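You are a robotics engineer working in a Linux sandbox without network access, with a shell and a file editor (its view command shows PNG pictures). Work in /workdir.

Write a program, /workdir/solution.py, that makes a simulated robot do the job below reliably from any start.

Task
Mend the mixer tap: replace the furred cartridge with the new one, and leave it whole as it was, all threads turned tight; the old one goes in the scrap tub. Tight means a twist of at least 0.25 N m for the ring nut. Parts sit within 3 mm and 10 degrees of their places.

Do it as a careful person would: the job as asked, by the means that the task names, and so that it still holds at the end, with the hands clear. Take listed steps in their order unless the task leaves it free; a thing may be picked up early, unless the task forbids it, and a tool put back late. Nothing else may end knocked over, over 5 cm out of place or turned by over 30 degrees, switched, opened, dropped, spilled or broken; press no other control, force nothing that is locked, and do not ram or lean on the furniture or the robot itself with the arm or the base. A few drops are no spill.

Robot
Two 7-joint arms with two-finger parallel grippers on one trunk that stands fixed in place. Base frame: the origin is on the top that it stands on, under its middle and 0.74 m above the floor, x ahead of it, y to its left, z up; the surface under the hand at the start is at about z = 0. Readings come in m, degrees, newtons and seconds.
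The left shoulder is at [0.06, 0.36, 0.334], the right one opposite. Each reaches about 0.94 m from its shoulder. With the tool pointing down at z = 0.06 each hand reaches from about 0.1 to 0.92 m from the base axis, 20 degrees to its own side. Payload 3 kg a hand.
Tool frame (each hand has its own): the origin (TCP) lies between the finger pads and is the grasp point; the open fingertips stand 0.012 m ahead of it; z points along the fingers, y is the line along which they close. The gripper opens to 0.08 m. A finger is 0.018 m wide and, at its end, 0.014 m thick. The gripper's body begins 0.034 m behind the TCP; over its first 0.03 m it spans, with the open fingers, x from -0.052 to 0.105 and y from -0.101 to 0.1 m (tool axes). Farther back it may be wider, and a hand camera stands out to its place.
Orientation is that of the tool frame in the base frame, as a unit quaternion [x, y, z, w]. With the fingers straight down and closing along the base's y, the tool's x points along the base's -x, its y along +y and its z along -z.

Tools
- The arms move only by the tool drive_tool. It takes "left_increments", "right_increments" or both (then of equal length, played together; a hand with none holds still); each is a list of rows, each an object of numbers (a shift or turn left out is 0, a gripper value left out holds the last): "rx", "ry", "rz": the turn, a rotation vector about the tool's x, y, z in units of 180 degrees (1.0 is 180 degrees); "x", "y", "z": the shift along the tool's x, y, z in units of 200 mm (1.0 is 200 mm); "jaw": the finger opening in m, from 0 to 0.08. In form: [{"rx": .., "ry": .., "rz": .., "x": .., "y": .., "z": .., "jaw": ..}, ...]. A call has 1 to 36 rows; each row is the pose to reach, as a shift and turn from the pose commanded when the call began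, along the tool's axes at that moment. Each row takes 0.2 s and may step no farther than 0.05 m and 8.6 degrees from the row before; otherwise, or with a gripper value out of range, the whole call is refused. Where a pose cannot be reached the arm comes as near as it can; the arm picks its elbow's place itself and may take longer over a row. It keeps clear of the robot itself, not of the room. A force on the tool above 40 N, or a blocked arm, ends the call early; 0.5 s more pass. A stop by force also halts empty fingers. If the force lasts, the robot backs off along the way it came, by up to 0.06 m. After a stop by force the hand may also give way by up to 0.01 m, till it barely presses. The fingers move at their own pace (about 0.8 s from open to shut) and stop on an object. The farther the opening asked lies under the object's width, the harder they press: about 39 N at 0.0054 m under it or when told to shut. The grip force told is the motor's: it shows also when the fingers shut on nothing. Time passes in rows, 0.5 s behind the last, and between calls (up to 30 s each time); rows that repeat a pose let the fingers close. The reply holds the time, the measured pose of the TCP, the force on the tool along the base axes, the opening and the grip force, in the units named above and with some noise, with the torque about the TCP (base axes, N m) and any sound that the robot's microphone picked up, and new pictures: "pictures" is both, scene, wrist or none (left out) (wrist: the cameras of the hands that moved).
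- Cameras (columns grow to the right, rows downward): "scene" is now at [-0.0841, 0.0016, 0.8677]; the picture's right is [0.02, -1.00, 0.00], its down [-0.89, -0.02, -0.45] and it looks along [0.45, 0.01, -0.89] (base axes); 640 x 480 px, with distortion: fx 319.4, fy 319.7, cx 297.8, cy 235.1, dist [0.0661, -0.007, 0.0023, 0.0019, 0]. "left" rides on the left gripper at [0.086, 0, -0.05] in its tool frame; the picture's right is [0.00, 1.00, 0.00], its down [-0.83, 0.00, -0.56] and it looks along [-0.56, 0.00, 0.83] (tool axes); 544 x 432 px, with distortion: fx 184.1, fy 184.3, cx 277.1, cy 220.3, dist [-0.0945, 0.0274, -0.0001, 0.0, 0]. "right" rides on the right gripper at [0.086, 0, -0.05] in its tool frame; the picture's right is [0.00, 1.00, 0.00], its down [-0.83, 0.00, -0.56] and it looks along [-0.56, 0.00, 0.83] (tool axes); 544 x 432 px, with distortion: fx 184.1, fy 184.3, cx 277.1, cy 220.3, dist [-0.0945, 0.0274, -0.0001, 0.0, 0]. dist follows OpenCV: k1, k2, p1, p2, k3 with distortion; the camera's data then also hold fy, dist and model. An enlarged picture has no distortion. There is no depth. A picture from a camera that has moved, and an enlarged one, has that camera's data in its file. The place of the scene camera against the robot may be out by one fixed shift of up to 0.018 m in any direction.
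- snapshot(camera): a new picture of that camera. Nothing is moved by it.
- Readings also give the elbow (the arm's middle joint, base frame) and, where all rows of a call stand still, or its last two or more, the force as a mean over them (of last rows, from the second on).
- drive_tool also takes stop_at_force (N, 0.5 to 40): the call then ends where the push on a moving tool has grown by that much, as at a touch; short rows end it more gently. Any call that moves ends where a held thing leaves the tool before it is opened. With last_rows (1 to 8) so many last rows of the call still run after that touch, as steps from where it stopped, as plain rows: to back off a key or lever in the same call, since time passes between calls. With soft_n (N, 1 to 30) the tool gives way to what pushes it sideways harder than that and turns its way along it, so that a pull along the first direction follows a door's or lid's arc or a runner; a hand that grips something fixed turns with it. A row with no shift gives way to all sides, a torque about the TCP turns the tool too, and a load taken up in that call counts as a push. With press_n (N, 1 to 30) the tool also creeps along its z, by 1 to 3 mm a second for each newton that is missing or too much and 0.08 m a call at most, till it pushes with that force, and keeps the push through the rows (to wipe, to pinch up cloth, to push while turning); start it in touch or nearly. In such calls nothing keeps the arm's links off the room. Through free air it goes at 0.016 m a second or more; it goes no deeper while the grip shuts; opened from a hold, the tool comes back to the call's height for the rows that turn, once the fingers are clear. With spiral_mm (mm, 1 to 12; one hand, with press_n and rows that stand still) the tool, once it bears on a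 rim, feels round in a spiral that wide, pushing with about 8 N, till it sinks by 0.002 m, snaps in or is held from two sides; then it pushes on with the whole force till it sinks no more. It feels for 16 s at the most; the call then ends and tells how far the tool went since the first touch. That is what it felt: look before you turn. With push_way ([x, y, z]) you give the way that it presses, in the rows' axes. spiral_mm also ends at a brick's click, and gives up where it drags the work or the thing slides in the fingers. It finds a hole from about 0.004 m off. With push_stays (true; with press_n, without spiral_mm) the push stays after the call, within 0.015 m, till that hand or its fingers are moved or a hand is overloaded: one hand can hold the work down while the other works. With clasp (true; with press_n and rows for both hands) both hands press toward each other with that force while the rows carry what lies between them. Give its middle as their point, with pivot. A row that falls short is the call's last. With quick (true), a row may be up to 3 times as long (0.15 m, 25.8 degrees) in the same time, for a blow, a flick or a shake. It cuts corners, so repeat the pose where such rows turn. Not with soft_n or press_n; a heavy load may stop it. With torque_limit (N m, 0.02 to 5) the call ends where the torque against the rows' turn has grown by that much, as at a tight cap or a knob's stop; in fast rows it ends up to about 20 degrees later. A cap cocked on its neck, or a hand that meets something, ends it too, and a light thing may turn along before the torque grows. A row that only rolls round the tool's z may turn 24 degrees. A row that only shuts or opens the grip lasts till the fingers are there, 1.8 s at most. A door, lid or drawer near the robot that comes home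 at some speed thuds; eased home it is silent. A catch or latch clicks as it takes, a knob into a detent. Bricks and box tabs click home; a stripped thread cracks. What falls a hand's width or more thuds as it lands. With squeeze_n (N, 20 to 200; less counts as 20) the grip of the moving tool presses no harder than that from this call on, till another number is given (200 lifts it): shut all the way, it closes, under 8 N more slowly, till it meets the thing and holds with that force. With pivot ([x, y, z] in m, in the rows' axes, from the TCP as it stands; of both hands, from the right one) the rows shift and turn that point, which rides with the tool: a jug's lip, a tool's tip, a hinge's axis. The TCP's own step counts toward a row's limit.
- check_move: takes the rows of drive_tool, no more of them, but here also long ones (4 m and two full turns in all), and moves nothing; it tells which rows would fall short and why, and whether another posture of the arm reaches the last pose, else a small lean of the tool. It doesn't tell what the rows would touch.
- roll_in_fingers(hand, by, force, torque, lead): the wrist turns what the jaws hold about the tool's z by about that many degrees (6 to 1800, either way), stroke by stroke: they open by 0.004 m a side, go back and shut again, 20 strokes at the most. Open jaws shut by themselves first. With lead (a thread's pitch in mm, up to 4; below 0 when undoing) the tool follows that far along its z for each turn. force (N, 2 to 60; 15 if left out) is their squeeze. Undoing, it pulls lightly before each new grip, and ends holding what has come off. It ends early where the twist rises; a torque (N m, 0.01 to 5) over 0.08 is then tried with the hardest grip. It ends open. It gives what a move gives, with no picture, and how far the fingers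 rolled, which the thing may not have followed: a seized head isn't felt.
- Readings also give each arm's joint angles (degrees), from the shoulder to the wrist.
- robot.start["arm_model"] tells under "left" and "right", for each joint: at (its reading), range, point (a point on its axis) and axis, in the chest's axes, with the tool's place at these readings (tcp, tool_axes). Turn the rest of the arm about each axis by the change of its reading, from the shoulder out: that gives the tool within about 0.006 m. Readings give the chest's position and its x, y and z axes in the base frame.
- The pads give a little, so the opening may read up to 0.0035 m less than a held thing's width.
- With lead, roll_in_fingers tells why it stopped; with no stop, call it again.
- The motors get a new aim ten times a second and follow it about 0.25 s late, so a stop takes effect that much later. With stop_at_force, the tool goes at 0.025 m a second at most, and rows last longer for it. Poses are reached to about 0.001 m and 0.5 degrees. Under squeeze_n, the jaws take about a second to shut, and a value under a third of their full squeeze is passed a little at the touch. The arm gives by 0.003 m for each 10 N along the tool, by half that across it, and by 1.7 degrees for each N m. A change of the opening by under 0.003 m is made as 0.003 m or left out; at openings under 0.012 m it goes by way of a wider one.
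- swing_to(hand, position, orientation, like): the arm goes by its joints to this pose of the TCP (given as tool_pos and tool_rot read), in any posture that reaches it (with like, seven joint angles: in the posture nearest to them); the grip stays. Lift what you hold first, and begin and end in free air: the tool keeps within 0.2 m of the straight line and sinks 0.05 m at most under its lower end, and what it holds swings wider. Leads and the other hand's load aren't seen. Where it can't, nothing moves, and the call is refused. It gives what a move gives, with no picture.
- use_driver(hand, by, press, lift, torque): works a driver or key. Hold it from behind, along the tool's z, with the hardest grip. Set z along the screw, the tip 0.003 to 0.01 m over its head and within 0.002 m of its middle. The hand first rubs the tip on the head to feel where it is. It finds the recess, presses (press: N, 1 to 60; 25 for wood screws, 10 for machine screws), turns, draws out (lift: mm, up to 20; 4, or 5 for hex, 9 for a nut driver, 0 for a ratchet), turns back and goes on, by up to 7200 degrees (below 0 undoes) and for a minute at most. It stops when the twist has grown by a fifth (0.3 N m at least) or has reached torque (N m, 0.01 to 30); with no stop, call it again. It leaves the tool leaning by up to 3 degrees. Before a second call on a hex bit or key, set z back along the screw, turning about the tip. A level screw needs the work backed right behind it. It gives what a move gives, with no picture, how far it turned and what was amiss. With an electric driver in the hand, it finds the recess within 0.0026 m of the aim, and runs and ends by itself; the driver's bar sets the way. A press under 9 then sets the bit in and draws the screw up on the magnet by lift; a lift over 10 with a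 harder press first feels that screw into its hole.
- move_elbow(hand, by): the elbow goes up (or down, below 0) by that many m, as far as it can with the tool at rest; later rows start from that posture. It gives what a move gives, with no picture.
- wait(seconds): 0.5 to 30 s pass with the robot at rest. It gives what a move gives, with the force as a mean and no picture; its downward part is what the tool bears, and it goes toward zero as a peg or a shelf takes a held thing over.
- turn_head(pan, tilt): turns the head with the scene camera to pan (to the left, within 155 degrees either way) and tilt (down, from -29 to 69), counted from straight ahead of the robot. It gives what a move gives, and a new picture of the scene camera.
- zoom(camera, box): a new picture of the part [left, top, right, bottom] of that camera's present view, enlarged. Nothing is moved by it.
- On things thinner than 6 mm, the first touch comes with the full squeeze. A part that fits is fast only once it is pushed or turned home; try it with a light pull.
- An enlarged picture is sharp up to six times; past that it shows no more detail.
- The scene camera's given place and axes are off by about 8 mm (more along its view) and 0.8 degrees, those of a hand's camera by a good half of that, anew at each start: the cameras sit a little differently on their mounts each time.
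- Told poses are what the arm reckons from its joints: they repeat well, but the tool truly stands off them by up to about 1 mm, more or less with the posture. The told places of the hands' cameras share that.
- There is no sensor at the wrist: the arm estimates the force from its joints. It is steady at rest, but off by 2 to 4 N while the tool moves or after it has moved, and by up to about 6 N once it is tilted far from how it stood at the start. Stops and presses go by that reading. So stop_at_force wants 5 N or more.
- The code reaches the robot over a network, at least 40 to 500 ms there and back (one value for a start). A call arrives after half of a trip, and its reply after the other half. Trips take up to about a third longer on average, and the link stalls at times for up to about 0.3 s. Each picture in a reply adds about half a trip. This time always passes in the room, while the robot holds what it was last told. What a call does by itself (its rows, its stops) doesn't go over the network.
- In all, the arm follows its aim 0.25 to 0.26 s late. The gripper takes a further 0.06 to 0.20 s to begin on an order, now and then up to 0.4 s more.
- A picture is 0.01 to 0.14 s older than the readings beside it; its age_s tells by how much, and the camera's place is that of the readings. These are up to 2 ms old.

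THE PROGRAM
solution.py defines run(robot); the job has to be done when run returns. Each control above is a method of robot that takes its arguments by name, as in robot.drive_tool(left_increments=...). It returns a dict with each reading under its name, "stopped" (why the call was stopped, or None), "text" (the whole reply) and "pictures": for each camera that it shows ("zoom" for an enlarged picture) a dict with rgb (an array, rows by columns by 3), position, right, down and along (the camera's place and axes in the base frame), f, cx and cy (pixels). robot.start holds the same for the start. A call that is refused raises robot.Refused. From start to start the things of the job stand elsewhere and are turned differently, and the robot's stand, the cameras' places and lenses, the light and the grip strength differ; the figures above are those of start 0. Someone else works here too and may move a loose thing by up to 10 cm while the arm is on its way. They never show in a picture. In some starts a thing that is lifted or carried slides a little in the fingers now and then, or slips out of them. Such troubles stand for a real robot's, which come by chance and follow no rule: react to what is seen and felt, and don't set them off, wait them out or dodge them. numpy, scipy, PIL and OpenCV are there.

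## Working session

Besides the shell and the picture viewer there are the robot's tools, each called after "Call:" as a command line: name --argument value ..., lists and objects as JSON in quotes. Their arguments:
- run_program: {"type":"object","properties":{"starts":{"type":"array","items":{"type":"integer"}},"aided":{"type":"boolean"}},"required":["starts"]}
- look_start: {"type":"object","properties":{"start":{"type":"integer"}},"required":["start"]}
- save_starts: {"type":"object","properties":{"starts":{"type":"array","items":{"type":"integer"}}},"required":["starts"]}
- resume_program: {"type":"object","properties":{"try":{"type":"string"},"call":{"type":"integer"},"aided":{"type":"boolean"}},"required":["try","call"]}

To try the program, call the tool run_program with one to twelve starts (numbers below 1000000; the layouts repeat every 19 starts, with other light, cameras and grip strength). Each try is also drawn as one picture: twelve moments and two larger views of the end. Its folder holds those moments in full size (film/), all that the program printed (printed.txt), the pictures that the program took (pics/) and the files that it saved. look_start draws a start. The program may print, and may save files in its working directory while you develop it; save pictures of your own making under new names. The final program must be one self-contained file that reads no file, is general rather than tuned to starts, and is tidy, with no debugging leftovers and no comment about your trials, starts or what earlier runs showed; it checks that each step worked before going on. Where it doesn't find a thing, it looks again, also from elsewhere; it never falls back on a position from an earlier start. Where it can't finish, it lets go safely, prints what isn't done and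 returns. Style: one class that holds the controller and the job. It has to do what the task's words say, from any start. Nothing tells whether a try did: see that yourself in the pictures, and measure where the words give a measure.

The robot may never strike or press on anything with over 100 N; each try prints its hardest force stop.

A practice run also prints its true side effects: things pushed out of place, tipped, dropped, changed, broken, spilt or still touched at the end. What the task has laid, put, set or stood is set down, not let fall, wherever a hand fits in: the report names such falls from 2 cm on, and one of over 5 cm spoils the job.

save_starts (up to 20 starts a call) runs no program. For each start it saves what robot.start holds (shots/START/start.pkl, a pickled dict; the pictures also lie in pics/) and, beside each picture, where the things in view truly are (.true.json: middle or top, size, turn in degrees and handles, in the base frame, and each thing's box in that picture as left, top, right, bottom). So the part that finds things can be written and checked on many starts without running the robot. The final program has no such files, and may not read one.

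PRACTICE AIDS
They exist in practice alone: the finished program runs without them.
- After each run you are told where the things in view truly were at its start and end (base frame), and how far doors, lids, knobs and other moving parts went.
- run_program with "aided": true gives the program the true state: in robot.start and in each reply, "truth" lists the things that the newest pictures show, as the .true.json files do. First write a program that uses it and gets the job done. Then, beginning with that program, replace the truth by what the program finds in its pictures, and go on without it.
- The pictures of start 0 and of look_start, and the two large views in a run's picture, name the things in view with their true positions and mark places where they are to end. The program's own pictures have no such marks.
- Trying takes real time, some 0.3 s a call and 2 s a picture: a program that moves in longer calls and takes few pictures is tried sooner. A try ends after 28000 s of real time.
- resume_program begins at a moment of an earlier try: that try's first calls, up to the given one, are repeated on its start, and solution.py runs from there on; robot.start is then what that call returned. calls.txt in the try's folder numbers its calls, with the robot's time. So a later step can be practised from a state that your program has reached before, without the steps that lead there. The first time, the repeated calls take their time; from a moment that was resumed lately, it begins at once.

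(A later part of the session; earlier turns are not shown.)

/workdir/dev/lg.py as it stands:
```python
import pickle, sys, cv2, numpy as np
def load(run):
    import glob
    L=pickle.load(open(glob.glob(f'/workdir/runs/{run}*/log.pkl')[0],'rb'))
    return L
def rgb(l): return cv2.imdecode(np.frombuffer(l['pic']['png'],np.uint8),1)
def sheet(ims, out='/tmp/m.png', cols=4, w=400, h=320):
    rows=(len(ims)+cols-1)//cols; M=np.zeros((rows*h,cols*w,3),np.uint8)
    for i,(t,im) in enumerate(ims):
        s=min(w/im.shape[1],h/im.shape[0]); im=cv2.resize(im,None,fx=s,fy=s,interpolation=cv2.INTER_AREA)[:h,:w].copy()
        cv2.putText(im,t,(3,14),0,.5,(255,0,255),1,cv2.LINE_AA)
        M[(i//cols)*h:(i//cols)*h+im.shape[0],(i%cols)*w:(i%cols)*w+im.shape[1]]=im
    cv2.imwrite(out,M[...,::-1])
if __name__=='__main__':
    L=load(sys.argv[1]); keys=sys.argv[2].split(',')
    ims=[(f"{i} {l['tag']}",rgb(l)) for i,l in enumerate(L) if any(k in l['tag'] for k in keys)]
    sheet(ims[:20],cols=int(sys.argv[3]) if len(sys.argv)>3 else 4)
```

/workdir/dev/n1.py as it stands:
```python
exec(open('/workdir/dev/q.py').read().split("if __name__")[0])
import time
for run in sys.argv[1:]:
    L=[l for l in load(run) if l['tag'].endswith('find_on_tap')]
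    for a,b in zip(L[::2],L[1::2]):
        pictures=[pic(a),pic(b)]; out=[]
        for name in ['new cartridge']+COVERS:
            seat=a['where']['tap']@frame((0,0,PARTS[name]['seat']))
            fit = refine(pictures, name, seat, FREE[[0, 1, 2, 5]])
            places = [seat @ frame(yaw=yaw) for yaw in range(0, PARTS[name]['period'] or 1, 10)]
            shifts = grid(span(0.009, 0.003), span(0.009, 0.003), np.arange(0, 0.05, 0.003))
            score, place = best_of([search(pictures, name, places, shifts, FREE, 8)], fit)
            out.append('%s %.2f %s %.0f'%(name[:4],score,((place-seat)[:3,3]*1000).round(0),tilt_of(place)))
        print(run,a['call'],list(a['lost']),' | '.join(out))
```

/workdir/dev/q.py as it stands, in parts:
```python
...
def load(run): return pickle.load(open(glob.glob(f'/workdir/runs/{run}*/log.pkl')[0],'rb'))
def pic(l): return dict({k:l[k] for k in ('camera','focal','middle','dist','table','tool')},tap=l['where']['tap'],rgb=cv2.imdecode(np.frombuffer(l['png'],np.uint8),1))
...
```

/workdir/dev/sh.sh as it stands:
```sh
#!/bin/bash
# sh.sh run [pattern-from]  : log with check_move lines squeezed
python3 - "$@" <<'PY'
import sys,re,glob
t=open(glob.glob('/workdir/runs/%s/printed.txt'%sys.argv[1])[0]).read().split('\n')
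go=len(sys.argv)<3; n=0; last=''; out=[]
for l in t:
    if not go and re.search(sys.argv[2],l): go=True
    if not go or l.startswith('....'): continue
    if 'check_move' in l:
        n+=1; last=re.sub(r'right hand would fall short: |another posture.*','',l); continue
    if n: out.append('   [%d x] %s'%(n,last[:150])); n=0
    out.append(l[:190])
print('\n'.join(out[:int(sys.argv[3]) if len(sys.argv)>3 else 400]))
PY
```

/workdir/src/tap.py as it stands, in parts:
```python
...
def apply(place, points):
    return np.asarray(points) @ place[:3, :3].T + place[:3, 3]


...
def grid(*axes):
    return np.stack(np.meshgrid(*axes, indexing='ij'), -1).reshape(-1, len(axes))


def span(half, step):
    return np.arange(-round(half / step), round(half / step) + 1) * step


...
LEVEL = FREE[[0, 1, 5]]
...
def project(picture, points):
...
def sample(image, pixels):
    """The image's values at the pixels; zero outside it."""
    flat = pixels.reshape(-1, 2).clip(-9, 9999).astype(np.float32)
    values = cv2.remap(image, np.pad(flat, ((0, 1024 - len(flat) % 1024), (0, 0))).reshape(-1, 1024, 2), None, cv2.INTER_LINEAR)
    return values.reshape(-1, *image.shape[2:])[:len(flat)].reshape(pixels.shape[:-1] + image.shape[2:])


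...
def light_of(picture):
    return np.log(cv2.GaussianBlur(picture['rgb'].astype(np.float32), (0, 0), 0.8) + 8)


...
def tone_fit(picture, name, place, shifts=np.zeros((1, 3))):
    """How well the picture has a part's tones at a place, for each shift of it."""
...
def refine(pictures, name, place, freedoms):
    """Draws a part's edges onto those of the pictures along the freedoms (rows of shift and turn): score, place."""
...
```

```bash
cd /workdir; dev/sh.sh 032_start6 "STEP put_on new" 75; echo; grep -h "Trying\|SLID\|LOSE\|NOT \|tighten\|left the tool\|over 40\|thud" runs/032_start{4,2,16}/printed.txt | cut -c1-220
```

```text
 381.4 #252 STEP put_on new cartridge
 386.4 #256   inspect new cartridge [0.1103 0.017  0.    ] q 0.75 at [0.1114 0.017  0.    ] yaw 124.9 tilt 0.0 | err [ 0.2 -0.  -0.5] yaw -0 tilt 0
 386.4 #257   grasp new cartridge [0.     0.     0.0478] [  0.1114   0.017    0.119  124.9396  -0.    ]
 392.8 #260   look new cartridge q 0.77 at [0.1115 0.0171 0.0006] yaw 125.0 tilt 0.0 | err [0.3 0.  0.1] yaw 0 tilt 0
 401.2 #266   hold new cartridge q 0.67 seen-grasp [-1.3 -0.1  0.7] pitch 1.1  err [ 0.  -0.1  0.1] yaw 0 tilt 0
 410.5 #273   hold new cartridge q 0.72 seen-grasp [-0.8 -0.1  0.7] pitch 0.6  err [ 0.6 -0.3  0. ] yaw 0 tilt 0
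 417.6 #275   descend True over 0.1 side [-0.2  0.8] [ 0.3555  0.0997  0.1534 -0.0858  0.053 ]
 421.3 #277   pressed to -0.9 [-5.5, -9.1, 30.3] then [-5.5, -9.0, 30.4] 0.1525 0.1525
 433.1 #287   on tap? new cartridge q 0.72 at [0.3557 0.1003 0.0954] yaw 0.4 tilt 0.0 | err [ 0.4  0.3 -0.1] yaw 0 tilt 0
 433.1 #287   SEATED new cartridge [0.4 0.5 0.1]
 433.1 #287 STEP put_on nut
 438.2 #291   inspect nut [ 0.2804 -0.155   0.    ] q 0.97 at [ 0.2805 -0.1552  0.    ] yaw 0.2 tilt 0.1 | err [ 0.5 -0.2  0.2] yaw 38 tilt 0
 438.2 #292   grasp nut [0.    0.    0.072] [ 0.2805 -0.1552  0.055   0.2292 -0.    ]
 444.0 #295   look nut q 0.93 at [ 0.2804 -0.1553  0.0004] yaw 0.2 tilt 0.1 | err [ 0.4 -0.2  0.6] yaw 38 tilt 0
 452.4 #302   hold nut q 0.88 seen-grasp [ 0.3 -0.1  0.2] pitch 0.6  err [ 0.4 -0.5  0.6] yaw 38 tilt 0
 460.9 #309   hold nut q 0.84 seen-grasp [ 0.2 -0.   0.3] pitch 0.6  err [0.1 0.2 0.9] yaw 38 tilt 0
 471.5 #314       drive_tool stopped in row 25 : force z 0.1471 F [-0.1, 0.2, 0.9] w 0.0478
 471.5 #314   descend True over 5.6 side [-0.2  0.1] [ 0.3549  0.0998  0.1415 -0.0317  0.3474]
 584.8 #349       drive_tool stopped in row 23 : the torque grew by the amount asked; the commanded pose is now the measured one z 0.141 F [-0.6, 0.9, 0.2] w 0.048
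 594.1 #356   tighten by 12 twist 0.48 [0.33, 0.47, 0.51, 0.64, 0.24, 0.66, 0.17] grip 38.0
 603.5 #365   on tap? nut q 0.69 at [0.3553 0.0999 0.127 ] yaw 0.1 tilt 0.0 | err [ 0.3 -0.1  0.3] yaw 36 tilt 0
 603.5 #365   SEATED nut [0.  0.1 0.2]
 603.5 #365 STEP put_on dome
   [2 x]  603.5 #367       check_move row 28, 29 (row 28: the arm would meet the other arm; short by 0.02 m and 0.0 degrees; no clear posture reaches the last 
 608.8 #371   inspect dome [0.2958 0.2944 0.    ] q 0.66 at [0.2958 0.2946 0.    ] yaw 0.1 tilt 0.1 | err [-0.2 -0.4 -0. ] yaw 0 tilt 0
 608.8 #372   grasp dome [0.     0.     0.0788] [ 0.2958  0.2946  0.074   0.0823 -0.    ]
 613.9 #375   look dome q 0.67 at [0.2958 0.2946 0.0001] yaw 0.1 tilt 0.1 | err [-0.2 -0.5  0.1] yaw 0 tilt 0
 624.5 #383   hold dome q 0.75 seen-grasp [-0. -0.  0.] pitch 0.1  err [-0.2  0.1  0.1] yaw 0 tilt 0
 632.8 #390   hold dome q 0.70 seen-grasp [-0. -0. -0.] pitch 0.2  err [-0.3 -0.1 -0.1] yaw 0 tilt 0
 645.1 #395       drive_tool stopped in row 32 : force z 0.1441 F [-0.9, 1.1, 1.1] w 0.055
 645.1 #395   descend True over 1.7 side [0.2 0.5] [ 0.3548  0.0998  0.1424  0.3437 -0.1181]
 647.6 #396       drive_tool heard: snap z 0.1398 F [-5.6, -10.9, 32.0] w 0.055
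 648.8 #397   pressed to -2.6 [-5.6, -10.9, 32.0] then [-3.9, -8.3, 29.2] 0.1398 0.1398
 660.1 #407   on tap? dome q 0.63 at [0.3551 0.1    0.1183] yaw 0.1 tilt 0.0 | err [ 0.1 -0.   0.3] yaw 0 tilt 0
 660.1 #407   SEATED dome [-0.1  0.2  0.3]
 660.1 #407 STEP put_on ring
   [4 x]  660.1 #411       check_move row 26, 27, 28 (row 26: the arm would meet the other arm; short by 0.029 m and 0.0 degrees; no clear posture reaches the 
 665.9 #415   inspect ring [0.1606 0.1597 0.    ] q 0.92 at [0.1603 0.1596 0.    ] yaw 0.1 tilt 0.0 | err [ 0.3 -0.4 -0. ] yaw 0 tilt 0
 665.9 #416   grasp ring [0.    0.    0.048] [ 0.1603  0.1596  0.053   0.0822 -0.    ]
 670.2 #419   look ring q 0.91 at [0.1603 0.1596 0.0001] yaw 0.1 tilt 0.0 | err [ 0.3 -0.4  0.1] yaw 0 tilt 0
Trying again: the fingers did not close on the ring.
 685.4 #431   inspect ring [0.1603 0.1596 0.    ] NOT SEEN q 0.04 {'name': 'hot stop ring', 'centre': [0.161, 0.221, 0.005], 'size': [0.025, 0.024, 0.01], 'yaw': -91.0, 'tilt': 0, 'foot_top_
 685.4 #431   LOSE ring ['pick']
   [2 x]  685.4 #433       check_move row 30, 31, 32 (row 30: the arm would meet the other arm; short by 0.011 m and 1.0 degrees; no clear posture reaches the 
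 689.9 #438   sift ring [[0.16, 0.22], [0.04, -0.09], [0.04, 0.5]] -> [(np.float64(0.78), [0.162, 0.221, 0.0], 0)]
 694.4 #442   inspect ring [0.1617 0.2208 0.    ] q 0.80 at [0.1615 0.2208 0.    ] yaw -0.0 tilt 0.0 | err [ 0.5 -0.2  0. ] yaw 1 tilt 0
   [112 x]  694.4 #554       check_move row 30, 31, 32 (row 30: the arm would meet the other arm; short by 0.027 m and 0.0 degrees; no clear posture reaches the 
 694.4 #555   grasp ring [ 0.    15.     0.048] [ 0.1615  0.2208  0.0549  0.     15.    ]
 723.1 #558   look ring q 0.84 at [ 0.1615  0.2209 -0.0007] yaw -0.0 tilt 0.0 | err [ 0.5 -0.1 -0.7] yaw 1 tilt 0
 735.2 #568   hold ring q 0.82 seen-grasp [ 0.9  0.1 -1.2] pitch 14.8  err [ 0.5  0.4 -0.7] yaw 1 tilt 0
 744.7 #576   hold ring q 0.82 seen-grasp [ 0.7  0.1 -1. ] pitch 15.2  err [ 0.3  0.2 -0.7] yaw 1 tilt 0
 750.0 #578   descend True over -0.6 side [0.5 1.5] [ 0.43    0.25    0.015  30.2106 14.8185]
 753.4 #581   look ring q 0.90 at [0.4309 0.2518 0.    ] yaw 29.8 tilt 0.1 | err [ 0.9 -0.2 -0. ] yaw 1 tilt 0
 759.1 #586   inspect ring [0.4309 0.2518 0.    ] q 0.94 at [0.4308 0.2517 0.    ] yaw 29.8 tilt 0.1 | err [ 0.8 -0.3 -0. ] yaw 1 tilt 0
 759.1 #587   grasp ring [ 0.    15.     0.048] [ 0.4308  0.2516  0.0549 29.7882 15.    ]
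 763.7 #590   look ring q 0.92 at [ 0.4308  0.2517 -0.0004] yaw 29.8 tilt 0.1 | err [ 0.8 -0.4 -0.4] yaw 1 tilt 0
 768.8 #594   hold ring q 0.81 seen-grasp [ 0.7  0.  -1. ] pitch 15.0  err [ 0.7 -0.3 -0.4] yaw 1 tilt 0
 775.3 #602   hold ring q 0.82 seen-grasp [ 0.7  0.1 -1. ] pitch 15.1  err [ 0.2 -0.6 -0.4] yaw 0 tilt 0
 781.0 #604       drive_tool stopped in row 9 : force z 0.0146 F [0.8, 0.4, 1.5] w 0.024
 781.0 #604   descend True over -0.4 side [0.7 0.6] [ 0.43    0.25    0.015  30.4589 14.9433]
 784.2 #607   look ring q 0.90 at [0.4311 0.2508 0.    ] yaw 30.3 tilt 0.2 | err [ 0.1 -0.3 -0. ] yaw 0 tilt 0
 790.0 #612   inspect ring [0.4311 0.2507 0.    ] q 0.93 at [0.4311 0.2508 0.    ] yaw 30.3 tilt 0.2 | err [ 0.1 -0.2 -0. ] yaw 0 tilt 0
 790.0 #613   grasp ring [ 0.    15.     0.048] [ 0.4311  0.2508  0.0549 30.2862 15.    ]
 794.5 #616   look ring q 0.91 at [ 0.431   0.2509 -0.0001] yaw 30.3 tilt 0.2 | err [ 0.  -0.2 -0.1] yaw 0 tilt 0
 799.9 #620   hold ring q 0.83 seen-grasp [ 0.9  0.  -0.5] pitch 15.0  err [ 0.2 -0.5 -0.1] yaw 0 tilt 0
 806.6 #628   hold ring q 0.83 seen-grasp [ 0.7 -0.  -0.4] pitch 15.3  err [ 0.4 -0.3 -0.1] yaw 0 tilt 0
 811.9 #630   descend True over -0.1 side [1.1 0.3] [ 0.43    0.25    0.0153 30.2248 15.0447]
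 815.3 #633   look ring q 0.89 at [0.4309 0.2503 0.    ] yaw 30.3 tilt 0.2 | err [ 0.9  0.3 -0. ] yaw 0 tilt 0
 821.1 #638   inspect ring [0.4309 0.2503 0.    ] q 0.93 at [0.4313 0.2504 0.    ] yaw 30.3 tilt 0.2 | err [ 1.3  0.4 -0. ] yaw 0 tilt 0
 821.1 #639   grasp ring [ 0.    15.     0.048] [ 0.4313  0.2503  0.0549 30.2862 15.    ]
 825.7 #642   look ring q 0.91 at [ 0.4312  0.2504 -0.0012] yaw 30.3 tilt 0.2 | err [ 1.2  0.4 -1.2] yaw 0 tilt 0
 833.3 #648   hold ring q 0.82 seen-grasp [ 1.3 -0.  -1.5] pitch 15.0  err [ 0.6  0.6 -1.2] yaw 0 tilt 0
 839.9 #656   hold ring q 0.85 seen-grasp [ 1.3 -0.  -1.5] pitch 15.1  err [ 1.1  0.5 -1.4] yaw 0 tilt 0
 845.2 #658   descend True over -1.4 side [0.6 0.1] [ 0.43    0.25    0.0156 29.9659 14.9278]
 848.9 #661   look ring q 0.90 at [0.4297 0.2494 0.    ] yaw 30.3 tilt 0.2 | err [-0.3 -0.7 -0. ] yaw 0 tilt 0

 460.1 #326   SLID [-0.1  0.1  0.1] [-0.9  0.   3. ]
 726.3 #462   tighten by 32 twist 0.56 [0.11, 0.22, 0.31, 0.28, 0.42, 0.29, 0.28, 0.21, 0.36, 0.33, 0.53, 0.46, 0.41, 0.47, 0.39, 0.38, -0.06] grip 33.3
 577.3 #374   tighten by 32 twist 0.59 [-0.07, 0.27, 0.31, 0.37, 0.31, 0.34, 0.39, 0.28, 0.3, 0.29, 0.24, 0.28, 0.31, 0.22, 0.17, 0.09, -0.21] grip 38.9
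 581.8 #391   tighten by 18 twist 0.60 [0.42, 0.42, 0.16, 0.44, 0.52, 0.61, 0.52, 0.58, 0.75, 0.08] grip 33.3
 686.6 #483   inspect adapter [ 0.2796 -0.0342  0.    ] NOT SEEN q 0.43 {'name': 'stem adapter', 'centre': [0.28, -0.034, 0.008], 'size': [0.015, 0.015, 0.016], 'yaw': -31.0, 'tilt': 0, 'foot_top_z': [0.0, 0.016]}
 686.6 #483   LOSE adapter ['pick']
```

```bash
cd /workdir; grep -v check_move runs/032_start4/printed.txt | grep -n -i -B6 -A6 "stopped in row.*\(40\|above\|over\)\b.*N\|too\|backed" | cut -c1-260 | head -40; python - <<'EOF'
exec(open('/workdir/dev/q.py').read().split("if __name__")[0])
for l in load('032_start4'):
    if 'find_on_tap' in l['tag']: print(l['call'],list(l['lost']),l['tool'][:3,3])
EOF
python dev/q.py 032_start16 483 495 adapter; dev/sh.sh 032_start16 "STEP put_on adapter" 14
```

```text
9-  72.6 #61   sift new cartridge [[0.17, -0.16]] -> [(np.float64(0.75), [0.171, -0.16, 0.0], 0)]
10-  81.0 #67   inspect new cartridge [ 0.1708 -0.1602  0.    ] q 0.74 at [ 0.1717 -0.1586  0.0022] yaw -116.9 tilt 0.2 | err [-0.6  0.5  1.7] yaw 0 tilt 0
11-  81.0 #67 STEP take_off handle
12-  81.0 #68   grasp handle [0.     0.     0.0698] [ 0.3049  0.0502  0.231   0.2078 -0.    ]
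13-  91.5 #73   look handle q 0.68 at [0.3052 0.0501 0.156 ] yaw 0.1 tilt 0.0 | err [0.7 0.  0. ] yaw 0 tilt 0
14- 101.2 #80   hold handle q 0.69 seen-grasp [ 0. -0.  0.] pitch 0.2  err [ 0.4 -0.2 -0. ] yaw 0 tilt 0
15: 103.4 #81       drive_tool heard: pop z 0.1881 F [-0.3, -1.8, 0.4] w 0.0457
16- 112.7 #89   hold handle q 0.72 seen-grasp [ 0.  -0.   0.1] pitch 0.1  err [ 0.6 -0.4 -0.3] yaw 0 tilt 0
17: 118.3 #91       drive_tool stopped in row 9 : force z 0.0205 F [-2.7, -1.7, 0.0] w 0.046
18- 118.3 #91   descend True over 0.2 side [0.2 0.1] [ 0.31    0.25    0.0203  0.1146 -0.0001]
19- 121.6 #94   look handle q 0.76 at [0.31   0.2498 0.    ] yaw -0.8 tilt 0.3 | err [0.5 0.3 0. ] yaw -1 tilt 0
20- 121.6 #94 STEP take_off adapter
21- 121.6 #95   grasp adapter [0.     0.     0.0386] [ 0.3049  0.0502  0.219   0.2078 -0.    ]
22- 126.6 #98   look adapter q 0.68 at [0.3049 0.0503 0.163 ] yaw 0.0 tilt 0.0 | err [-0.1  0.3  0. ] yaw 0 tilt 0
23- 134.1 #104   hold adapter q 0.70 seen-grasp [-1.1  0.1  0.6] pitch 0.3  err [-0.1  0.5 -0. ] yaw 0 tilt 0
24- 145.7 #121   hold adapter q 0.70 seen-grasp [-2.  -0.   1.6] pitch 1.5  err [-0.1  0.3  0.3] yaw 0 tilt 0
25: 151.4 #123       drive_tool stopped in row 9 : force z 0.0158 F [-1.0, -1.0, 0.6] w 0.0147
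26- 151.4 #123   descend True over 0.2 side [-1.   0.7] [0.175  0.205  0.0156 0.0002 0.1146]
27- 154.7 #126   look adapter q 0.80 at [0.1738 0.2058 0.    ] yaw 0.6 tilt 0.4 | err [-0.2 -0.3 -0. ] yaw 1 tilt 0
28- 154.7 #126 STEP take_off ring
29- 154.7 #127   grasp ring [0.    0.    0.048] [ 0.3049  0.0502  0.206   0.2078 -0.    ]
30- 160.3 #130   look ring q 0.69 at [0.305  0.0502 0.153 ] yaw 0.2 tilt 0.0 | err [-0.   0.2  0. ] yaw 0 tilt 0
31- 169.0 #137   hold ring q 0.64 seen-grasp [-0.   0.  -0.1] pitch 0.1  err [-0.1  0.3  0. ] yaw 0 tilt 0
32- 181.7 #154   hold ring q 0.76 seen-grasp [ 0.  -0.  -0.1] pitch 0.2  err [ 0.1 -0.7 -0.2] yaw 0 tilt 1
33: 187.2 #156       drive_tool stopped in row 9 : force z 0.0131 F [-0.1, -0.9, 0.4] w 0.024
34- 187.2 #156   descend True over -0.1 side [-0.4  0.2] [ 0.355  -0.305   0.0132  0.1141  0.4582]
35- 190.8 #159   look ring q 0.89 at [ 0.3549 -0.3048  0.    ] yaw 0.2 tilt 0.3 | err [-0.1 -0.8 -0. ] yaw 0 tilt 0
36- 190.8 #159 STEP take_off dome
37- 190.8 #160   grasp dome [0.     0.     0.0788] [ 0.3049  0.0502  0.192   0.2078 -0.    ]
38- 197.1 #163   look dome q 0.61 at [0.3051 0.0499 0.118 ] yaw 0.2 tilt 0.0 | err [ 0.1 -0.1  0. ] yaw 0 tilt 0
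39- 203.9 #168   hold dome q 0.64 seen-grasp [ 0.1  0.1 -0. ] pitch 0.3  err [-0.1 -0.1  0. ] yaw 0 tilt 0
40: 206.0 #169       drive_tool heard: pop z 0.155 F [-0.7, -0.1, 1.0] w 0.055
41- 215.3 #175   hold dome q 0.69 seen-grasp [-0.   0.1 -0.1] pitch 0.2  err [ 0.4 -0.3  0. ] yaw 0 tilt 0
42: 220.7 #177       drive_tool stopped in row 9 : force z 0.0245 F [1.9, -1.7, 0.8] w 0.055
43- 220.7 #177   descend True over -0.2 side [-0.2 -0.1] [ 0.415  -0.38    0.0247  0.1146  0.0002]
44- 223.9 #180   look dome q 0.71 at [ 0.4149 -0.3798  0.    ] yaw 0.2 tilt 0.1 | err [-0.1 -0.8 -0. ] yaw 0 tilt 0
45- 223.9 #180 STEP take_off nut
46- 223.9 #181   grasp nut [0.    0.    0.072] [ 0.3049  0.0502  0.1818  0.2078 -0.    ]
47- 230.2 #184   look nut q 0.72 at [0.305  0.0501 0.1268] yaw 0.2 tilt 0.0 | err [-0.   0.1  0. ] yaw 0 tilt 0
48- 360.5 #247   hold nut q 0.72 seen-grasp [ 0.3  0.  -0.4] pitch 0.0  err [-0.  -0.1 -0.5] yaw 39 tilt 0
378 ['new cartridge'] [0.3042 0.0503 0.2246]
382 ['new cartridge'] [0.3047 0.0499 0.2244]
467 ['nut'] [0.3048 0.0505 0.2237]
471 ['nut'] [0.3056 0.0503 0.2234]
505 ['dome'] [0.3049 0.0506 0.2241]
509 ['dome'] [0.3052 0.0503 0.2238]
545 ['ring'] [0.3046 0.0499 0.2246]
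549 ['ring'] [0.3045 0.0498 0.2242]
586 ['adapter'] [0.3053 0.0495 0.2162]
590 ['adapter'] [0.3048 0.0492 0.2167]
624 ['handle'] [0.3047 0.0498 0.224 ]
628 ['handle'] [0.3051 0.0496 0.2241]
4 pictures
 682.2 #479 STEP put_on adapter
 686.6 #483   inspect adapter [ 0.2796 -0.0342  0.    ] NOT SEEN q 0.43 {'name': 'stem adapter', 'centre': [0.28, -0.034, 0.008], 'size': [0.015, 0.015, 0.016], 'yaw': -31.0, 'tilt': 0, 'foo
 686.6 #483   LOSE adapter ['pick']
 690.0 #488   sift adapter [[0.28, -0.035], [0.465, 0.0], [0.455, 0.09], [0.46, 0.045]] -> [(np.float64(0.71), [0.279, -0.035, -0.0], 0)]
 693.8 #492   inspect adapter [ 0.2791 -0.0346  0.    ] q 0.55 at [ 0.2792 -0.0345 -0.0001] yaw 57.1 tilt 0.0 | err [-0.8 -0.5 -0.1] yaw -2 tilt 0
 693.8 #493   grasp adapter [0.     0.     0.0386] [ 0.2792 -0.0345  0.0559 57.0907 -0.    ]
 699.2 #496   look adapter q 0.62 at [ 0.2793 -0.0345  0.0008] yaw 59.5 tilt 0.0 | err [-0.7 -0.5  0.8] yaw 0 tilt 0
 707.6 #504   hold adapter q 0.62 seen-grasp [-1.3 -0.3  1.5] pitch 0.6  err [ 0.1 -0.4  0.8] yaw 0 tilt 0
 714.1 #511   hold adapter q 0.64 seen-grasp [-1.1 -0.2  1.3] pitch 0.1  err [-1.1 -0.3  0.7] yaw 0 tilt 1
 721.0 #516       drive_tool stopped in row 10 : force z 0.1818 F [-0.3, -0.9, 1.5] w 0.0148
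 721.0 #516   descend True over 2.9 side [-0.3  0.6] [ 0.355   0.1     0.1789 -0.8641  0.4556]
 724.4 #518   pressed to 0.5 [-6.4, -8.1, 30.4] then [-6.8, -8.1, 30.5] 0.1794 0.1794
 734.4 #528   on tap? adapter q 0.66 at [0.3555 0.1002 0.1633] yaw -1.2 tilt 0.0 | err [-0.5 -0.8  0.3] yaw -0 tilt 0
 734.4 #528   SEATED adapter [0.5 0.2 0.3]
```

View /tmp/m.png

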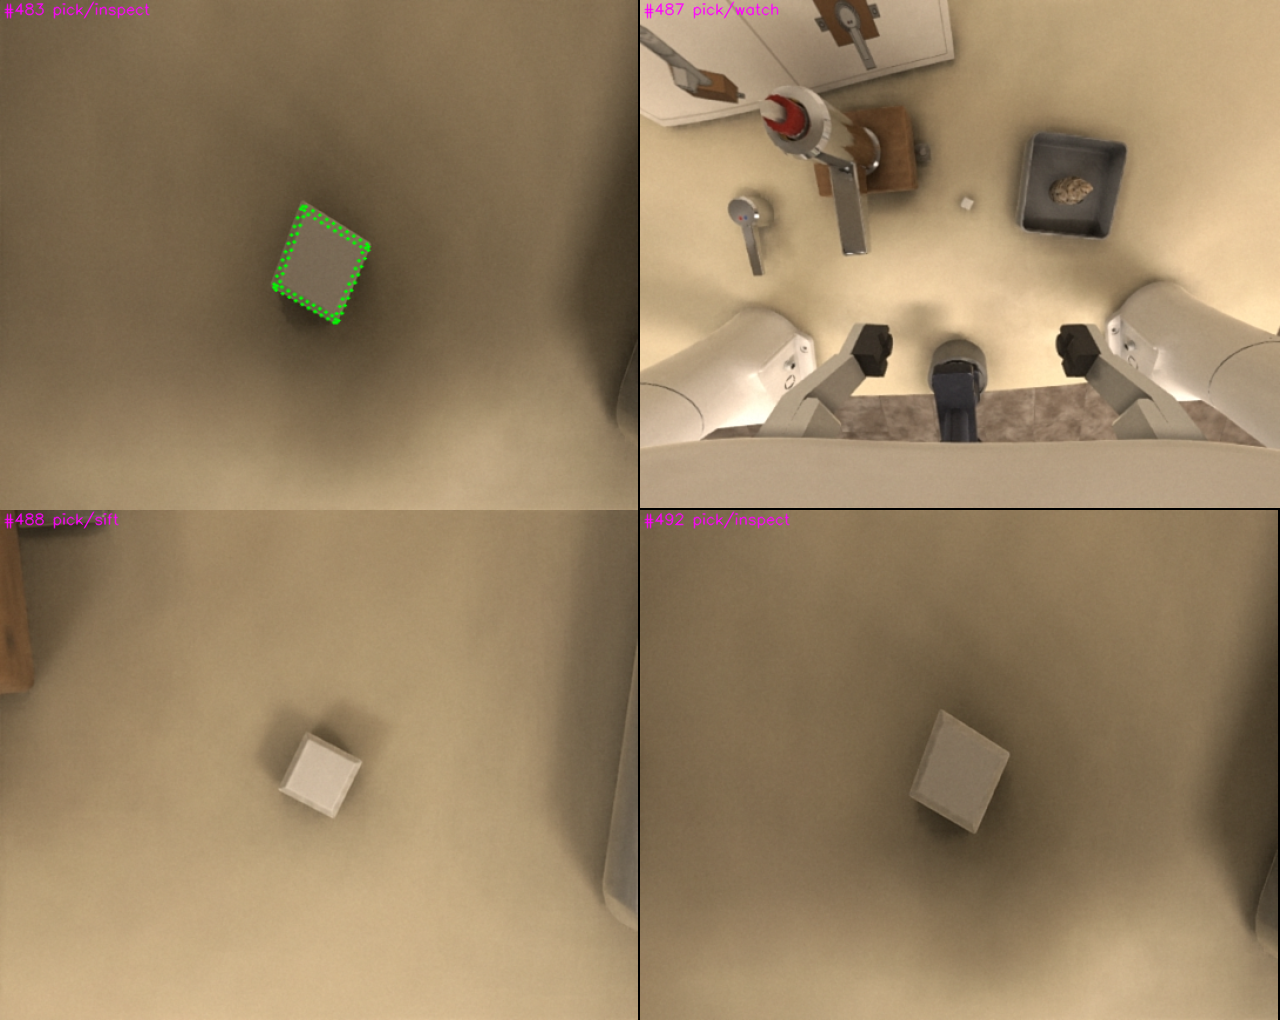

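```bash
cd /workdir; grep -v check_move runs/032_start4/printed.txt | grep "drive_tool" | sed 's/^ *[0-9.]* #[0-9]* *//; s/row [0-9]*//; s/ z 0.*//' | sort | uniq -c; dev/sh.sh 032_start4 "look nut" 40 | tail -38; grep -h "tighten" runs/032*/printed.txt
```

```text
      2 drive_tool heard: pop
      1 drive_tool heard: snap
      1 drive_tool heard: snap | stopped in  : the force on the tool passed its limit at 41 N (the readings are from after the stop); the commanded pose is now the measured one
     12 drive_tool stopped in  : force
      1 drive_tool stopped in  : the torque grew by the amount asked; the commanded pose is now the measured one
   [10 x]  364.0 #260       check_move row 22, 23 (row 22: the arm would meet the other arm; short by 0.056 m and 0.0 degrees; no clear posture reaches the last
 374.3 #264   hold nut q 0.82 seen-grasp [ 0.1  0.1 -0.3] pitch 0.1  err [-0.1 -0.3 -0.4] yaw 39 tilt 0
 379.9 #266       drive_tool stopped in row 9 : force z 0.015 F [-0.3, -0.3, 1.9] w 0.0475
 379.9 #266   descend True over -0.0 side [ 0.3 -0.5] [ 0.52   -0.335   0.015  90.2078 -0.    ]
 383.2 #269   look nut q 0.87 at [ 0.5217 -0.3357  0.    ] yaw 90.0 tilt 0.3 | err [-0.2 -0.7  0.2] yaw 39 tilt 0
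 383.2 #269 STEP scrap old cartridge
 383.2 #270   grasp old cartridge [0.     0.     0.0478] [ 0.3049  0.0502  0.2143  0.2078 -0.    ]
 391.1 #273   look old cartridge q 0.63 at [0.3049 0.05   0.0953] yaw -0.1 tilt 0.0 | err [ 0.6 -0.  -0.2] yaw -0 tilt 0
 403.0 #282   hold old cartridge q 0.60 seen-grasp [0.2 0.1 0.5] pitch 0.3  err [ 0.6 -0.  -0.2] yaw 0 tilt 0
 412.0 #289   hold old cartridge q 0.69 seen-grasp [-0.7  0.1  0.4] pitch 0.7  err [0.5 0.  0.5] yaw -0 tilt 0
 417.9 #292       drive_tool stopped in row 9 : force z 0.062 F [-1.8, -1.3, -1.0] w 0.024
 417.9 #292   descend True over 0.2 side [-0.1  0.7] [ 0.3149 -0.1389  0.0618 40.9426  0.1146]
 421.6 #296   look old cartridge q 0.68 at [ 0.3143 -0.1374  0.0042] yaw 40.8 tilt 0.2 | err [ 0.4  0.6 -0.3] yaw -0 tilt 0
 421.6 #296 STEP put_on new cartridge
 428.1 #302   inspect new cartridge [ 0.1718 -0.1587  0.    ] q 0.79 at [ 0.172  -0.1591  0.0022] yaw -116.8 tilt 0.2 | err [-0.3  0.   1.7] yaw 0 tilt 0
 428.1 #303   grasp new cartridge [135.      15.       0.0478] [ 0.1722 -0.1592  0.1212 18.1875 15.    ]
 434.9 #308   look new cartridge q 0.62 at [ 0.1716 -0.1582  0.0008] yaw -117.3 tilt 0.2 | err [-0.6  0.9  0.3] yaw -0 tilt 0
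 445.8 #316   hold new cartridge q 0.66 seen-grasp [-1.1 -0.  -0.3] pitch 15.8  err [-0.7  0.1  0.3] yaw -0 tilt 0
 460.1 #326   hold new cartridge q 0.62 seen-grasp [-1.1 -0.  -0.2] pitch 15.8  err [ 0.7 -0.3 -0.1] yaw -1 tilt 0
 460.1 #326   SLID [-0.1  0.1  0.1] [-0.9  0.   3. ]
 466.2 #333   hold new cartridge q 0.60 seen-grasp [-1.  -0.1 -0.3] pitch 15.9  err [ 0.6 -0.4  0.4] yaw -4 tilt 0
 471.9 #335       drive_tool stopped in row 9 : force z 0.0589 F [0.5, -0.3, 1.1] w 0.0235
 471.9 #335   descend True over 0.3 side [0.3 0.2] [  0.4      0.25     0.0586 168.3601  14.8797]
 475.4 #338   look new cartridge q 0.72 at [0.3992 0.2503 0.    ] yaw 32.3 tilt 0.3 | err [ 0.1 -0.2 -0.5] yaw -2 tilt 0
 481.4 #344   inspect new cartridge [0.3992 0.2505 0.    ] q 0.79 at [0.3991 0.2503 0.    ] yaw 33.5 tilt 0.3 | err [ 0.1 -0.2 -0.5] yaw -1 tilt 0
 481.4 #345   grasp new cartridge [45.      0.      0.0478] [ 0.3991  0.2506  0.119  78.4905 -0.    ]
 490.0 #350   look new cartridge q 0.73 at [0.3989 0.2503 0.0006] yaw 33.2 tilt 0.3 | err [-0.2 -0.2  0.1] yaw -1 tilt 0
 497.5 #355   hold new cartridge q 0.59 seen-grasp [ 0.1 -0.   0.6] pitch 0.8  err [ 0.4 -0.1  0.1] yaw -1 tilt 0
 506.2 #362   hold new cartridge q 0.66 seen-grasp [-0.7 -0.1  0.4] pitch 0.1  err [-0.1  0.4  0.4] yaw -1 tilt 1
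 515.0 #367       drive_tool stopped in row 14 : force z 0.1741 F [-0.6, -1.4, -1.7] w 0.0235
 518.2 #368   descend True over 0.1 side [0.7 0.3] [ 0.3047  0.05    0.1533 45.0014 -0.4501]
 521.9 #370   pressed to 0.0 [-7.6, -12.6, 27.5] then [-8.2, -11.6, 27.4] 0.1533 0.1533
 536.9 #382   on tap? new cartridge q 0.68 at [0.3053 0.0506 0.0949] yaw 1.1 tilt 0.0 | err [-0.  -0.4 -0.6] yaw 0 tilt 0
 536.9 #382   SEATED new cartridge [ 0.3  0.5 -0.4]
 536.9 #382 STEP put_on nut
 548.2 #388   inspect nut [ 0.5218 -0.3357  0.    ] q 0.96 at [ 0.5218 -0.3354  0.    ] yaw 90.0 tilt 0.3 | err [-0.2 -0.3  0.2] yaw 39 tilt 0
 548.2 #389   grasp nut [0.    0.    0.072] [ 0.5218 -0.3353  0.055  89.9998 -0.    ]
 556.1 #392   look nut q 0.92 at [ 0.5218 -0.3355 -0.0005] yaw 90.0 tilt 0.3 | err [-0.2 -0.5 -0.3] yaw 39 tilt 0
 581.8 #391   tighten by 18 twist 0.60 [0.42, 0.42, 0.16, 0.44, 0.52, 0.61, 0.52, 0.58, 0.75, 0.08] grip 33.3
 577.3 #374   tighten by 32 twist 0.59 [-0.07, 0.27, 0.31, 0.37, 0.31, 0.34, 0.39, 0.28, 0.3, 0.29, 0.24, 0.28, 0.31, 0.22, 0.17, 0.09, -0.21] grip 38.9
 726.3 #462   tighten by 32 twist 0.56 [0.11, 0.22, 0.31, 0.28, 0.42, 0.29, 0.28, 0.21, 0.36, 0.33, 0.53, 0.46, 0.41, 0.47, 0.39, 0.38, -0.06] grip 33.3
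 594.1 #356   tighten by 12 twist 0.48 [0.33, 0.47, 0.51, 0.64, 0.24, 0.66, 0.17] grip 38.0
```

```bash
cd /workdir; grep -B4 -A4 "passed its limit" runs/032_start4/printed.txt | cut -c1-250; grep -h "pressed to" runs/032*/printed.txt; grep -h "on tap?" runs/032*/printed.txt | cut -c1-140;  python dev/n1.py 032_start4 032_start16
```

```text
 757.0 #486   hold dome q 0.76 seen-grasp [ 0.5  0.  -0.5] pitch 0.0  err [ 0.3 -0.6 -0.3] yaw 0 tilt 0
 766.9 #493   hold dome q 0.70 seen-grasp [ 0.3  0.1 -0.4] pitch 0.1  err [ 0.5 -0.4 -0.5] yaw 1 tilt 0
 778.2 #497       drive_tool stopped in row 32 : force z 0.1442 F [-2.4, -0.1, -0.9] w 0.055
 778.2 #497   descend True over 0.8 side [0.5 0.1] [0.305  0.0502 0.1434 0.5727 0.1145]
 780.0 #498       drive_tool heard: snap | stopped in row 6 : the force on the tool passed its limit at 41 N (the readings are from after the stop); the commanded pose is now the measured one z 0.1398 F [-0.9, -0.7, 0.4] w 0.055
 781.2 #499   pressed to -3.6 [-0.9, -0.7, 0.4] then [-0.5, 0.0, 0.0] 0.1398 0.1398
 792.2 #509   on tap? dome q 0.63 at [0.3049 0.05   0.1178] yaw 0.2 tilt 0.0 | err [-0.1 -0.  -0.2] yaw 0 tilt 0
 792.2 #509   SEATED dome [-0.1 -0.2 -0.2]
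 792.2 #509 STEP put_on ring
 420.3 #310   pressed to -0.0 [-6.6, -12.7, 28.3] then [-6.6, -12.5, 28.2] 0.1533 0.1533
 631.4 #432   pressed to -3.2 [-1.6, -6.2, 31.2] then [-1.2, -5.8, 28.5] 0.14 0.14
 724.4 #518   pressed to 0.5 [-6.4, -8.1, 30.4] then [-6.8, -8.1, 30.5] 0.1794 0.1794
 768.6 #557   pressed to 0.0 [-3.7, -10.6, 28.6] then [-3.8, -10.5, 28.5] 0.1759 0.1759
 398.3 #285   pressed to -0.9 [-5.1, -12.8, 29.0] then [-5.1, -12.8, 29.1] 0.153 0.1532
 623.7 #410   pressed to -3.5 [-5.3, -12.2, 27.5] then [-5.2, -12.8, 27.7] 0.1396 0.1396
 709.8 #488   pressed to 0.3 [-5.0, -8.1, 29.0] then [-5.1, -8.0, 29.0] 0.1793 0.1793
 754.6 #527   pressed to -0.0 [-4.8, -11.1, 29.7] then [-4.9, -11.1, 29.6] 0.1763 0.1763
 521.9 #370   pressed to 0.0 [-7.6, -12.6, 27.5] then [-8.2, -11.6, 27.4] 0.1533 0.1533
 781.2 #499   pressed to -3.6 [-0.9, -0.7, 0.4] then [-0.5, 0.0, 0.0] 0.1398 0.1398
 882.9 #580   pressed to -0.5 [-6.2, -9.6, 30.3] then [-6.2, -9.5, 30.3] 0.178 0.1781
 935.9 #618   pressed to 0.3 [-5.1, -11.8, 28.7] then [-5.2, -11.8, 28.8] 0.1764 0.1764
 421.3 #277   pressed to -0.9 [-5.5, -9.1, 30.3] then [-5.5, -9.0, 30.4] 0.1525 0.1525
 648.8 #397   pressed to -2.6 [-5.6, -10.9, 32.0] then [-3.9, -8.3, 29.2] 0.1398 0.1398
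 431.4 #320   on tap? new cartridge q 0.72 at [0.3552 0.1003 0.0953] yaw -0.2 tilt 0.0 | err [-0.1  0.3 -0.2] yaw 1 tilt 0
 590.1 #400   on tap? nut q 0.68 at [0.355  0.1001 0.127 ] yaw -0.4 tilt 0.0 | err [-0.   0.1  0.2] yaw 39 tilt 0
 642.0 #442   on tap? dome q 0.60 at [0.355  0.1002 0.118 ] yaw -0.4 tilt 0.0 | err [0.  0.2 0. ] yaw -0 tilt 0
 682.2 #479   on tap? ring q 0.73 at [0.3553 0.1003 0.1528] yaw -0.4 tilt 0.0 | err [ 0.3  0.3 -0.2] yaw -0 tilt 0
 734.4 #528   on tap? adapter q 0.66 at [0.3555 0.1002 0.1633] yaw -1.2 tilt 0.0 | err [-0.5 -0.8  0.3] yaw -0 tilt 0
 778.2 #567   on tap? handle q 0.74 at [0.3553 0.1001 0.1557] yaw -0.5 tilt 0.0 | err [ 0.8  0.4 -0.3] yaw -0 tilt 0
 408.8 #295   on tap? new cartridge q 0.71 at [0.2551 0.2005 0.0952] yaw -0.5 tilt 0.0 | err [-0.2  0.5 -0.3] yaw -1 tilt 0
 585.6 #383   on tap? nut q 0.70 at [0.2547 0.1999 0.1267] yaw -0.6 tilt 0.0 | err [-0.3 -0.1 -0.1] yaw 49 tilt 0
 633.7 #420   on tap? dome q 0.65 at [0.2549 0.1999 0.1181] yaw -0.6 tilt 0.0 | err [-0.1 -0.1  0.1] yaw -2 tilt 0
 677.8 #460   on tap? ring q 0.72 at [0.2553 0.2007 0.1532] yaw -0.6 tilt 0.0 | err [-0.7 -0.3  0.2] yaw -2 tilt 0
 719.4 #498   on tap? adapter q 0.71 at [0.2555 0.2009 0.163 ] yaw -0.5 tilt 0.0 | err [-0.5 -0.1 -0. ] yaw -0 tilt 0
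 764.3 #537   on tap? handle q 0.73 at [0.2549 0.2    0.1558] yaw -0.7 tilt 0.0 | err [ 0.4  0.5 -0.2] yaw -1 tilt 0
 536.9 #382   on tap? new cartridge q 0.68 at [0.3053 0.0506 0.0949] yaw 1.1 tilt 0.0 | err [-0.  -0.4 -0.6] yaw 0 tilt 0
 735.6 #471   on tap? nut q 0.66 at [0.305  0.0504 0.1267] yaw 0.2 tilt 0.0 | err [-0.   0.4 -0. ] yaw 41 tilt 0
 792.2 #509   on tap? dome q 0.63 at [0.3049 0.05   0.1178] yaw 0.2 tilt 0.0 | err [-0.1 -0.  -0.2] yaw 0 tilt 0
 843.8 #549   on tap? ring q 0.74 at [0.3053 0.0503 0.153 ] yaw 0.2 tilt 0.0 | err [0.3 0.3 0. ] yaw 0 tilt 0
 894.5 #590   on tap? adapter q 0.75 at [0.3058 0.0508 0.1629] yaw 90.8 tilt 1.6 | err [-0.4 -0.2 -0.1] yaw 91 tilt 0
 947.3 #628   on tap? handle q 0.73 at [0.3052 0.05   0.1557] yaw 0.3 tilt 0.0 | err [ 0.7 -0.2 -0.3] yaw -1 tilt 0
 433.1 #287   on tap? new cartridge q 0.72 at [0.3557 0.1003 0.0954] yaw 0.4 tilt 0.0 | err [ 0.4  0.3 -0.1] yaw 0 tilt 0
 603.5 #365   on tap? nut q 0.69 at [0.3553 0.0999 0.127 ] yaw 0.1 tilt 0.0 | err [ 0.3 -0.1  0.3] yaw 36 tilt 0
 660.1 #407   on tap? dome q 0.63 at [0.3551 0.1    0.1183] yaw 0.1 tilt 0.0 | err [ 0.1 -0.   0.3] yaw 0 tilt 0
032_start4 378 ['new cartridge'] new  0.68 [ 0.  0. -0.] 0 | nut 0.44 [ 0.  0. -3.] 0 | dome 0.22 [0. 0. 0.] 0 | ring 0.19 [ 0.  0. -2.] 0 | adap 0.31 [-4. -3. -3.] 4 | hand 0.16 [-8.  6.  0.] 3
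032_start4 467 ['nut'] new  0.47 [1. 1. 0.] 0 | nut 0.66 [ 0.  0. -0.] 0 | dome 0.23 [0. 0. 1.] 0 | ring 0.23 [ 0.  1. -2.] 0 | adap 0.31 [-3. -3.  2.] 0 | hand 0.11 [ 0.  0. -1.] 0
032_start4 505 ['dome'] new  0.42 [ 0.  0. -0.] 0 | nut 0.33 [-0. -0.  9.] 3 | dome 0.63 [-0. -0. -0.] 0 | ring 0.23 [ 0.  0. -2.] 0 | adap 0.32 [-3.  5. -1.] 7 | hand 0.13 [-1. -1.  1.] 0
032_start4 545 ['ring'] new  0.33 [ 0.  0. -0.] 0 | nut 0.28 [0. 1. 8.] 3 | dome 0.63 [0. 0. 0.] 0 | ring 0.74 [0. 0. 0.] 0 | adap 0.26 [-3. -2.  3.] 0 | hand 0.19 [  2. -10.   0.] 1
032_start4 586 ['adapter'] new  0.30 [-0. -0. 11.] 1 | nut 0.30 [0. 1. 9.] 5 | dome 0.63 [-0.  0. -0.] 0 | ring 0.50 [ 0.  0. -0.] 0 | adap 0.75 [ 1.  1. -0.] 2 | hand 0.13 [-1.  0.  0.] 0
032_start4 624 ['handle'] new  0.24 [-5. -9. -2.] 3 | nut 0.21 [ 2. -4. -0.] 8 | dome 0.37 [ 0. -0. -0.] 0 | ring 0.20 [-9. -4.  1.] 9 | adap 0.30 [ 7. 10. 46.] 1 | hand 0.73 [ 0. -0. -0.] 0
032_start16 316 ['new cartridge'] new  0.72 [0. 0. 0.] 0 | nut 0.41 [ 0.  0. -3.] 0 | dome 0.19 [ 0.  0. -0.] 0 | ring 0.18 [-0. -1.  1.] 0 | adap 0.36 [-12.  -3.   4.] 3 | hand 0.11 [-0.  1. -1.] 0
032_start16 396 ['nut'] new  0.43 [0. 0. 0.] 0 | nut 0.68 [-0.  0.  0.] 0 | dome 0.20 [0. 0. 1.] 0 | ring 0.21 [ 0.  0. -2.] 0 | adap 0.33 [-4. -3. -3.] 4 | hand 0.14 [ 4.  8. -1.] 5
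032_start16 438 ['dome'] new  0.44 [0. 1. 0.] 1 | nut 0.28 [1. 0. 8.] 3 | dome 0.60 [0. 0. 0.] 0 | ring 0.23 [ 0.  0. -2.] 0 | adap 0.31 [-11.  -3.   1.] 2 | hand 0.13 [ 1.  1. -2.] 0
032_start16 475 ['ring'] new  0.30 [ 0.  0. -0.] 0 | nut 0.33 [0. 0. 8.] 4 | dome 0.61 [-0.  0. -0.] 0 | ring 0.73 [ 0.  0. -0.] 0 | adap 0.34 [-4. -3. -4.] 4 | hand 0.16 [-5. -0. -0.] 3
032_start16 524 ['adapter'] new  0.28 [11.  2.  3.] 3 | nut 0.29 [0. 1. 9.] 4 | dome 0.62 [-0. -0.  0.] 0 | ring 0.47 [ 0. -0.  0.] 0 | adap 0.66 [0. 0. 0.] 0 | hand 0.13 [-1. -0.  1.] 0
032_start16 563 ['handle'] new  0.21 [-6. -7.  3.] 3 | nut 0.17 [-1.  0.  0.] 0 | dome 0.36 [ 0.  0. -0.] 0 | ring 0.19 [-9. -3.  6.] 6 | adap 0.25 [-6.  2.  1.] 7 | hand 0.74 [ 0.  0. -0.] 0
```

```bash
cd /workdir; cat > dev/n2.py <<'EOF'
exec(open('/workdir/dev/q.py').read().split("if __name__")[0])
for run in ['028_start9','028_start10','031_start10']+['032_start%d'%i for i in (1,2,4,6,14,15,16)]:
    for l in load(run):
        n='adapter'
        if n in l['where'] and n not in l['on_tap'] and l['tag'].split('/')[-1] in ('look','inspect'):
            p=pic(l); P=l['where'][n]; c=project(p,apply(P,(0,0,.016)))
            if abs(c-p['rgb'].shape[1::-1]/np.array(2)).max()>90: continue
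            s,Q=refine([p],n,P,LEVEL)
            r,g,b=(sample(light_of(p),project(p,apply(Q,grid(span(.004,.002),span(.004,.002),[.016])))).mean(0)-p['table'])
            t=sample(light_of(p),project(p,apply(Q,grid([-.02,.02],[-.02,.02],[0])))).mean(0)-p['table']
            print(run,l['call'],l['tag'],'q %.2f tone %.2f'%(s,tone_fit(p,n,Q)[0]),'green %.2f cool %.2f'%(g,b-r),'| table green %.2f cool %.2f'%(t[1],t[2]-t[0]))
EOF
python dev/n2.py
```

```text
028_start9 101 park/look q 0.73 tone 0.93 green 0.13 cool 0.19 | table green -0.08 cool -0.01
028_start10 101 park/look q 0.70 tone 0.89 green 0.01 cool 0.14 | table green -0.07 cool -0.02
031_start10 451 pick/inspect q 0.72 tone 0.67 green 0.18 cool 0.15 | table green 0.01 cool -0.02
031_start10 455 pick/look q 0.75 tone 0.89 green 0.07 cool 0.14 | table green -0.03 cool -0.02
032_start1 101 park/look q 0.70 tone 0.80 green 0.11 cool 0.15 | table green -0.01 cool -0.02
032_start1 483 pick/inspect q 0.43 tone 0.41 green -0.33 cool 0.07 | table green -0.40 cool -0.05
032_start1 496 pick/look q 0.71 tone 0.83 green 0.11 cool 0.15 | table green -0.06 cool -0.02
032_start2 99 park/look q 0.79 tone 0.92 green 0.13 cool 0.16 | table green -0.00 cool -0.00
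032_start2 464 pick/inspect q 0.70 tone 0.70 green 0.05 cool 0.16 | table green -0.08 cool 0.01
032_start2 468 pick/look q 0.83 tone 0.93 green 0.24 cool 0.17 | table green 0.09 cool 0.01
032_start4 126 park/look q 0.80 tone 0.93 green 0.35 cool 0.18 | table green 0.16 cool -0.00
032_start4 553 pick/inspect q 0.70 tone 0.70 green 0.25 cool 0.18 | table green 0.09 cool 0.01
032_start4 557 pick/look q 0.80 tone 0.93 green 0.30 cool 0.18 | table green 0.11 cool -0.00
032_start6 103 park/look q 0.75 tone 0.90 green 0.19 cool 0.16 | table green -0.01 cool -0.02
032_start14 106 park/look q 0.73 tone 0.85 green 0.18 cool 0.17 | table green 0.02 cool -0.00
032_start15 103 park/look q 0.84 tone 0.93 green 0.08 cool 0.18 | table green -0.07 cool 0.01
032_start16 101 park/look q 0.70 tone 0.80 green 0.11 cool 0.15 | table green -0.01 cool -0.02
032_start16 483 pick/inspect q 0.43 tone 0.41 green -0.33 cool 0.07 | table green -0.40 cool -0.05
032_start16 496 pick/look q 0.71 tone 0.83 green 0.11 cool 0.15 | table green -0.06 cool -0.02
```

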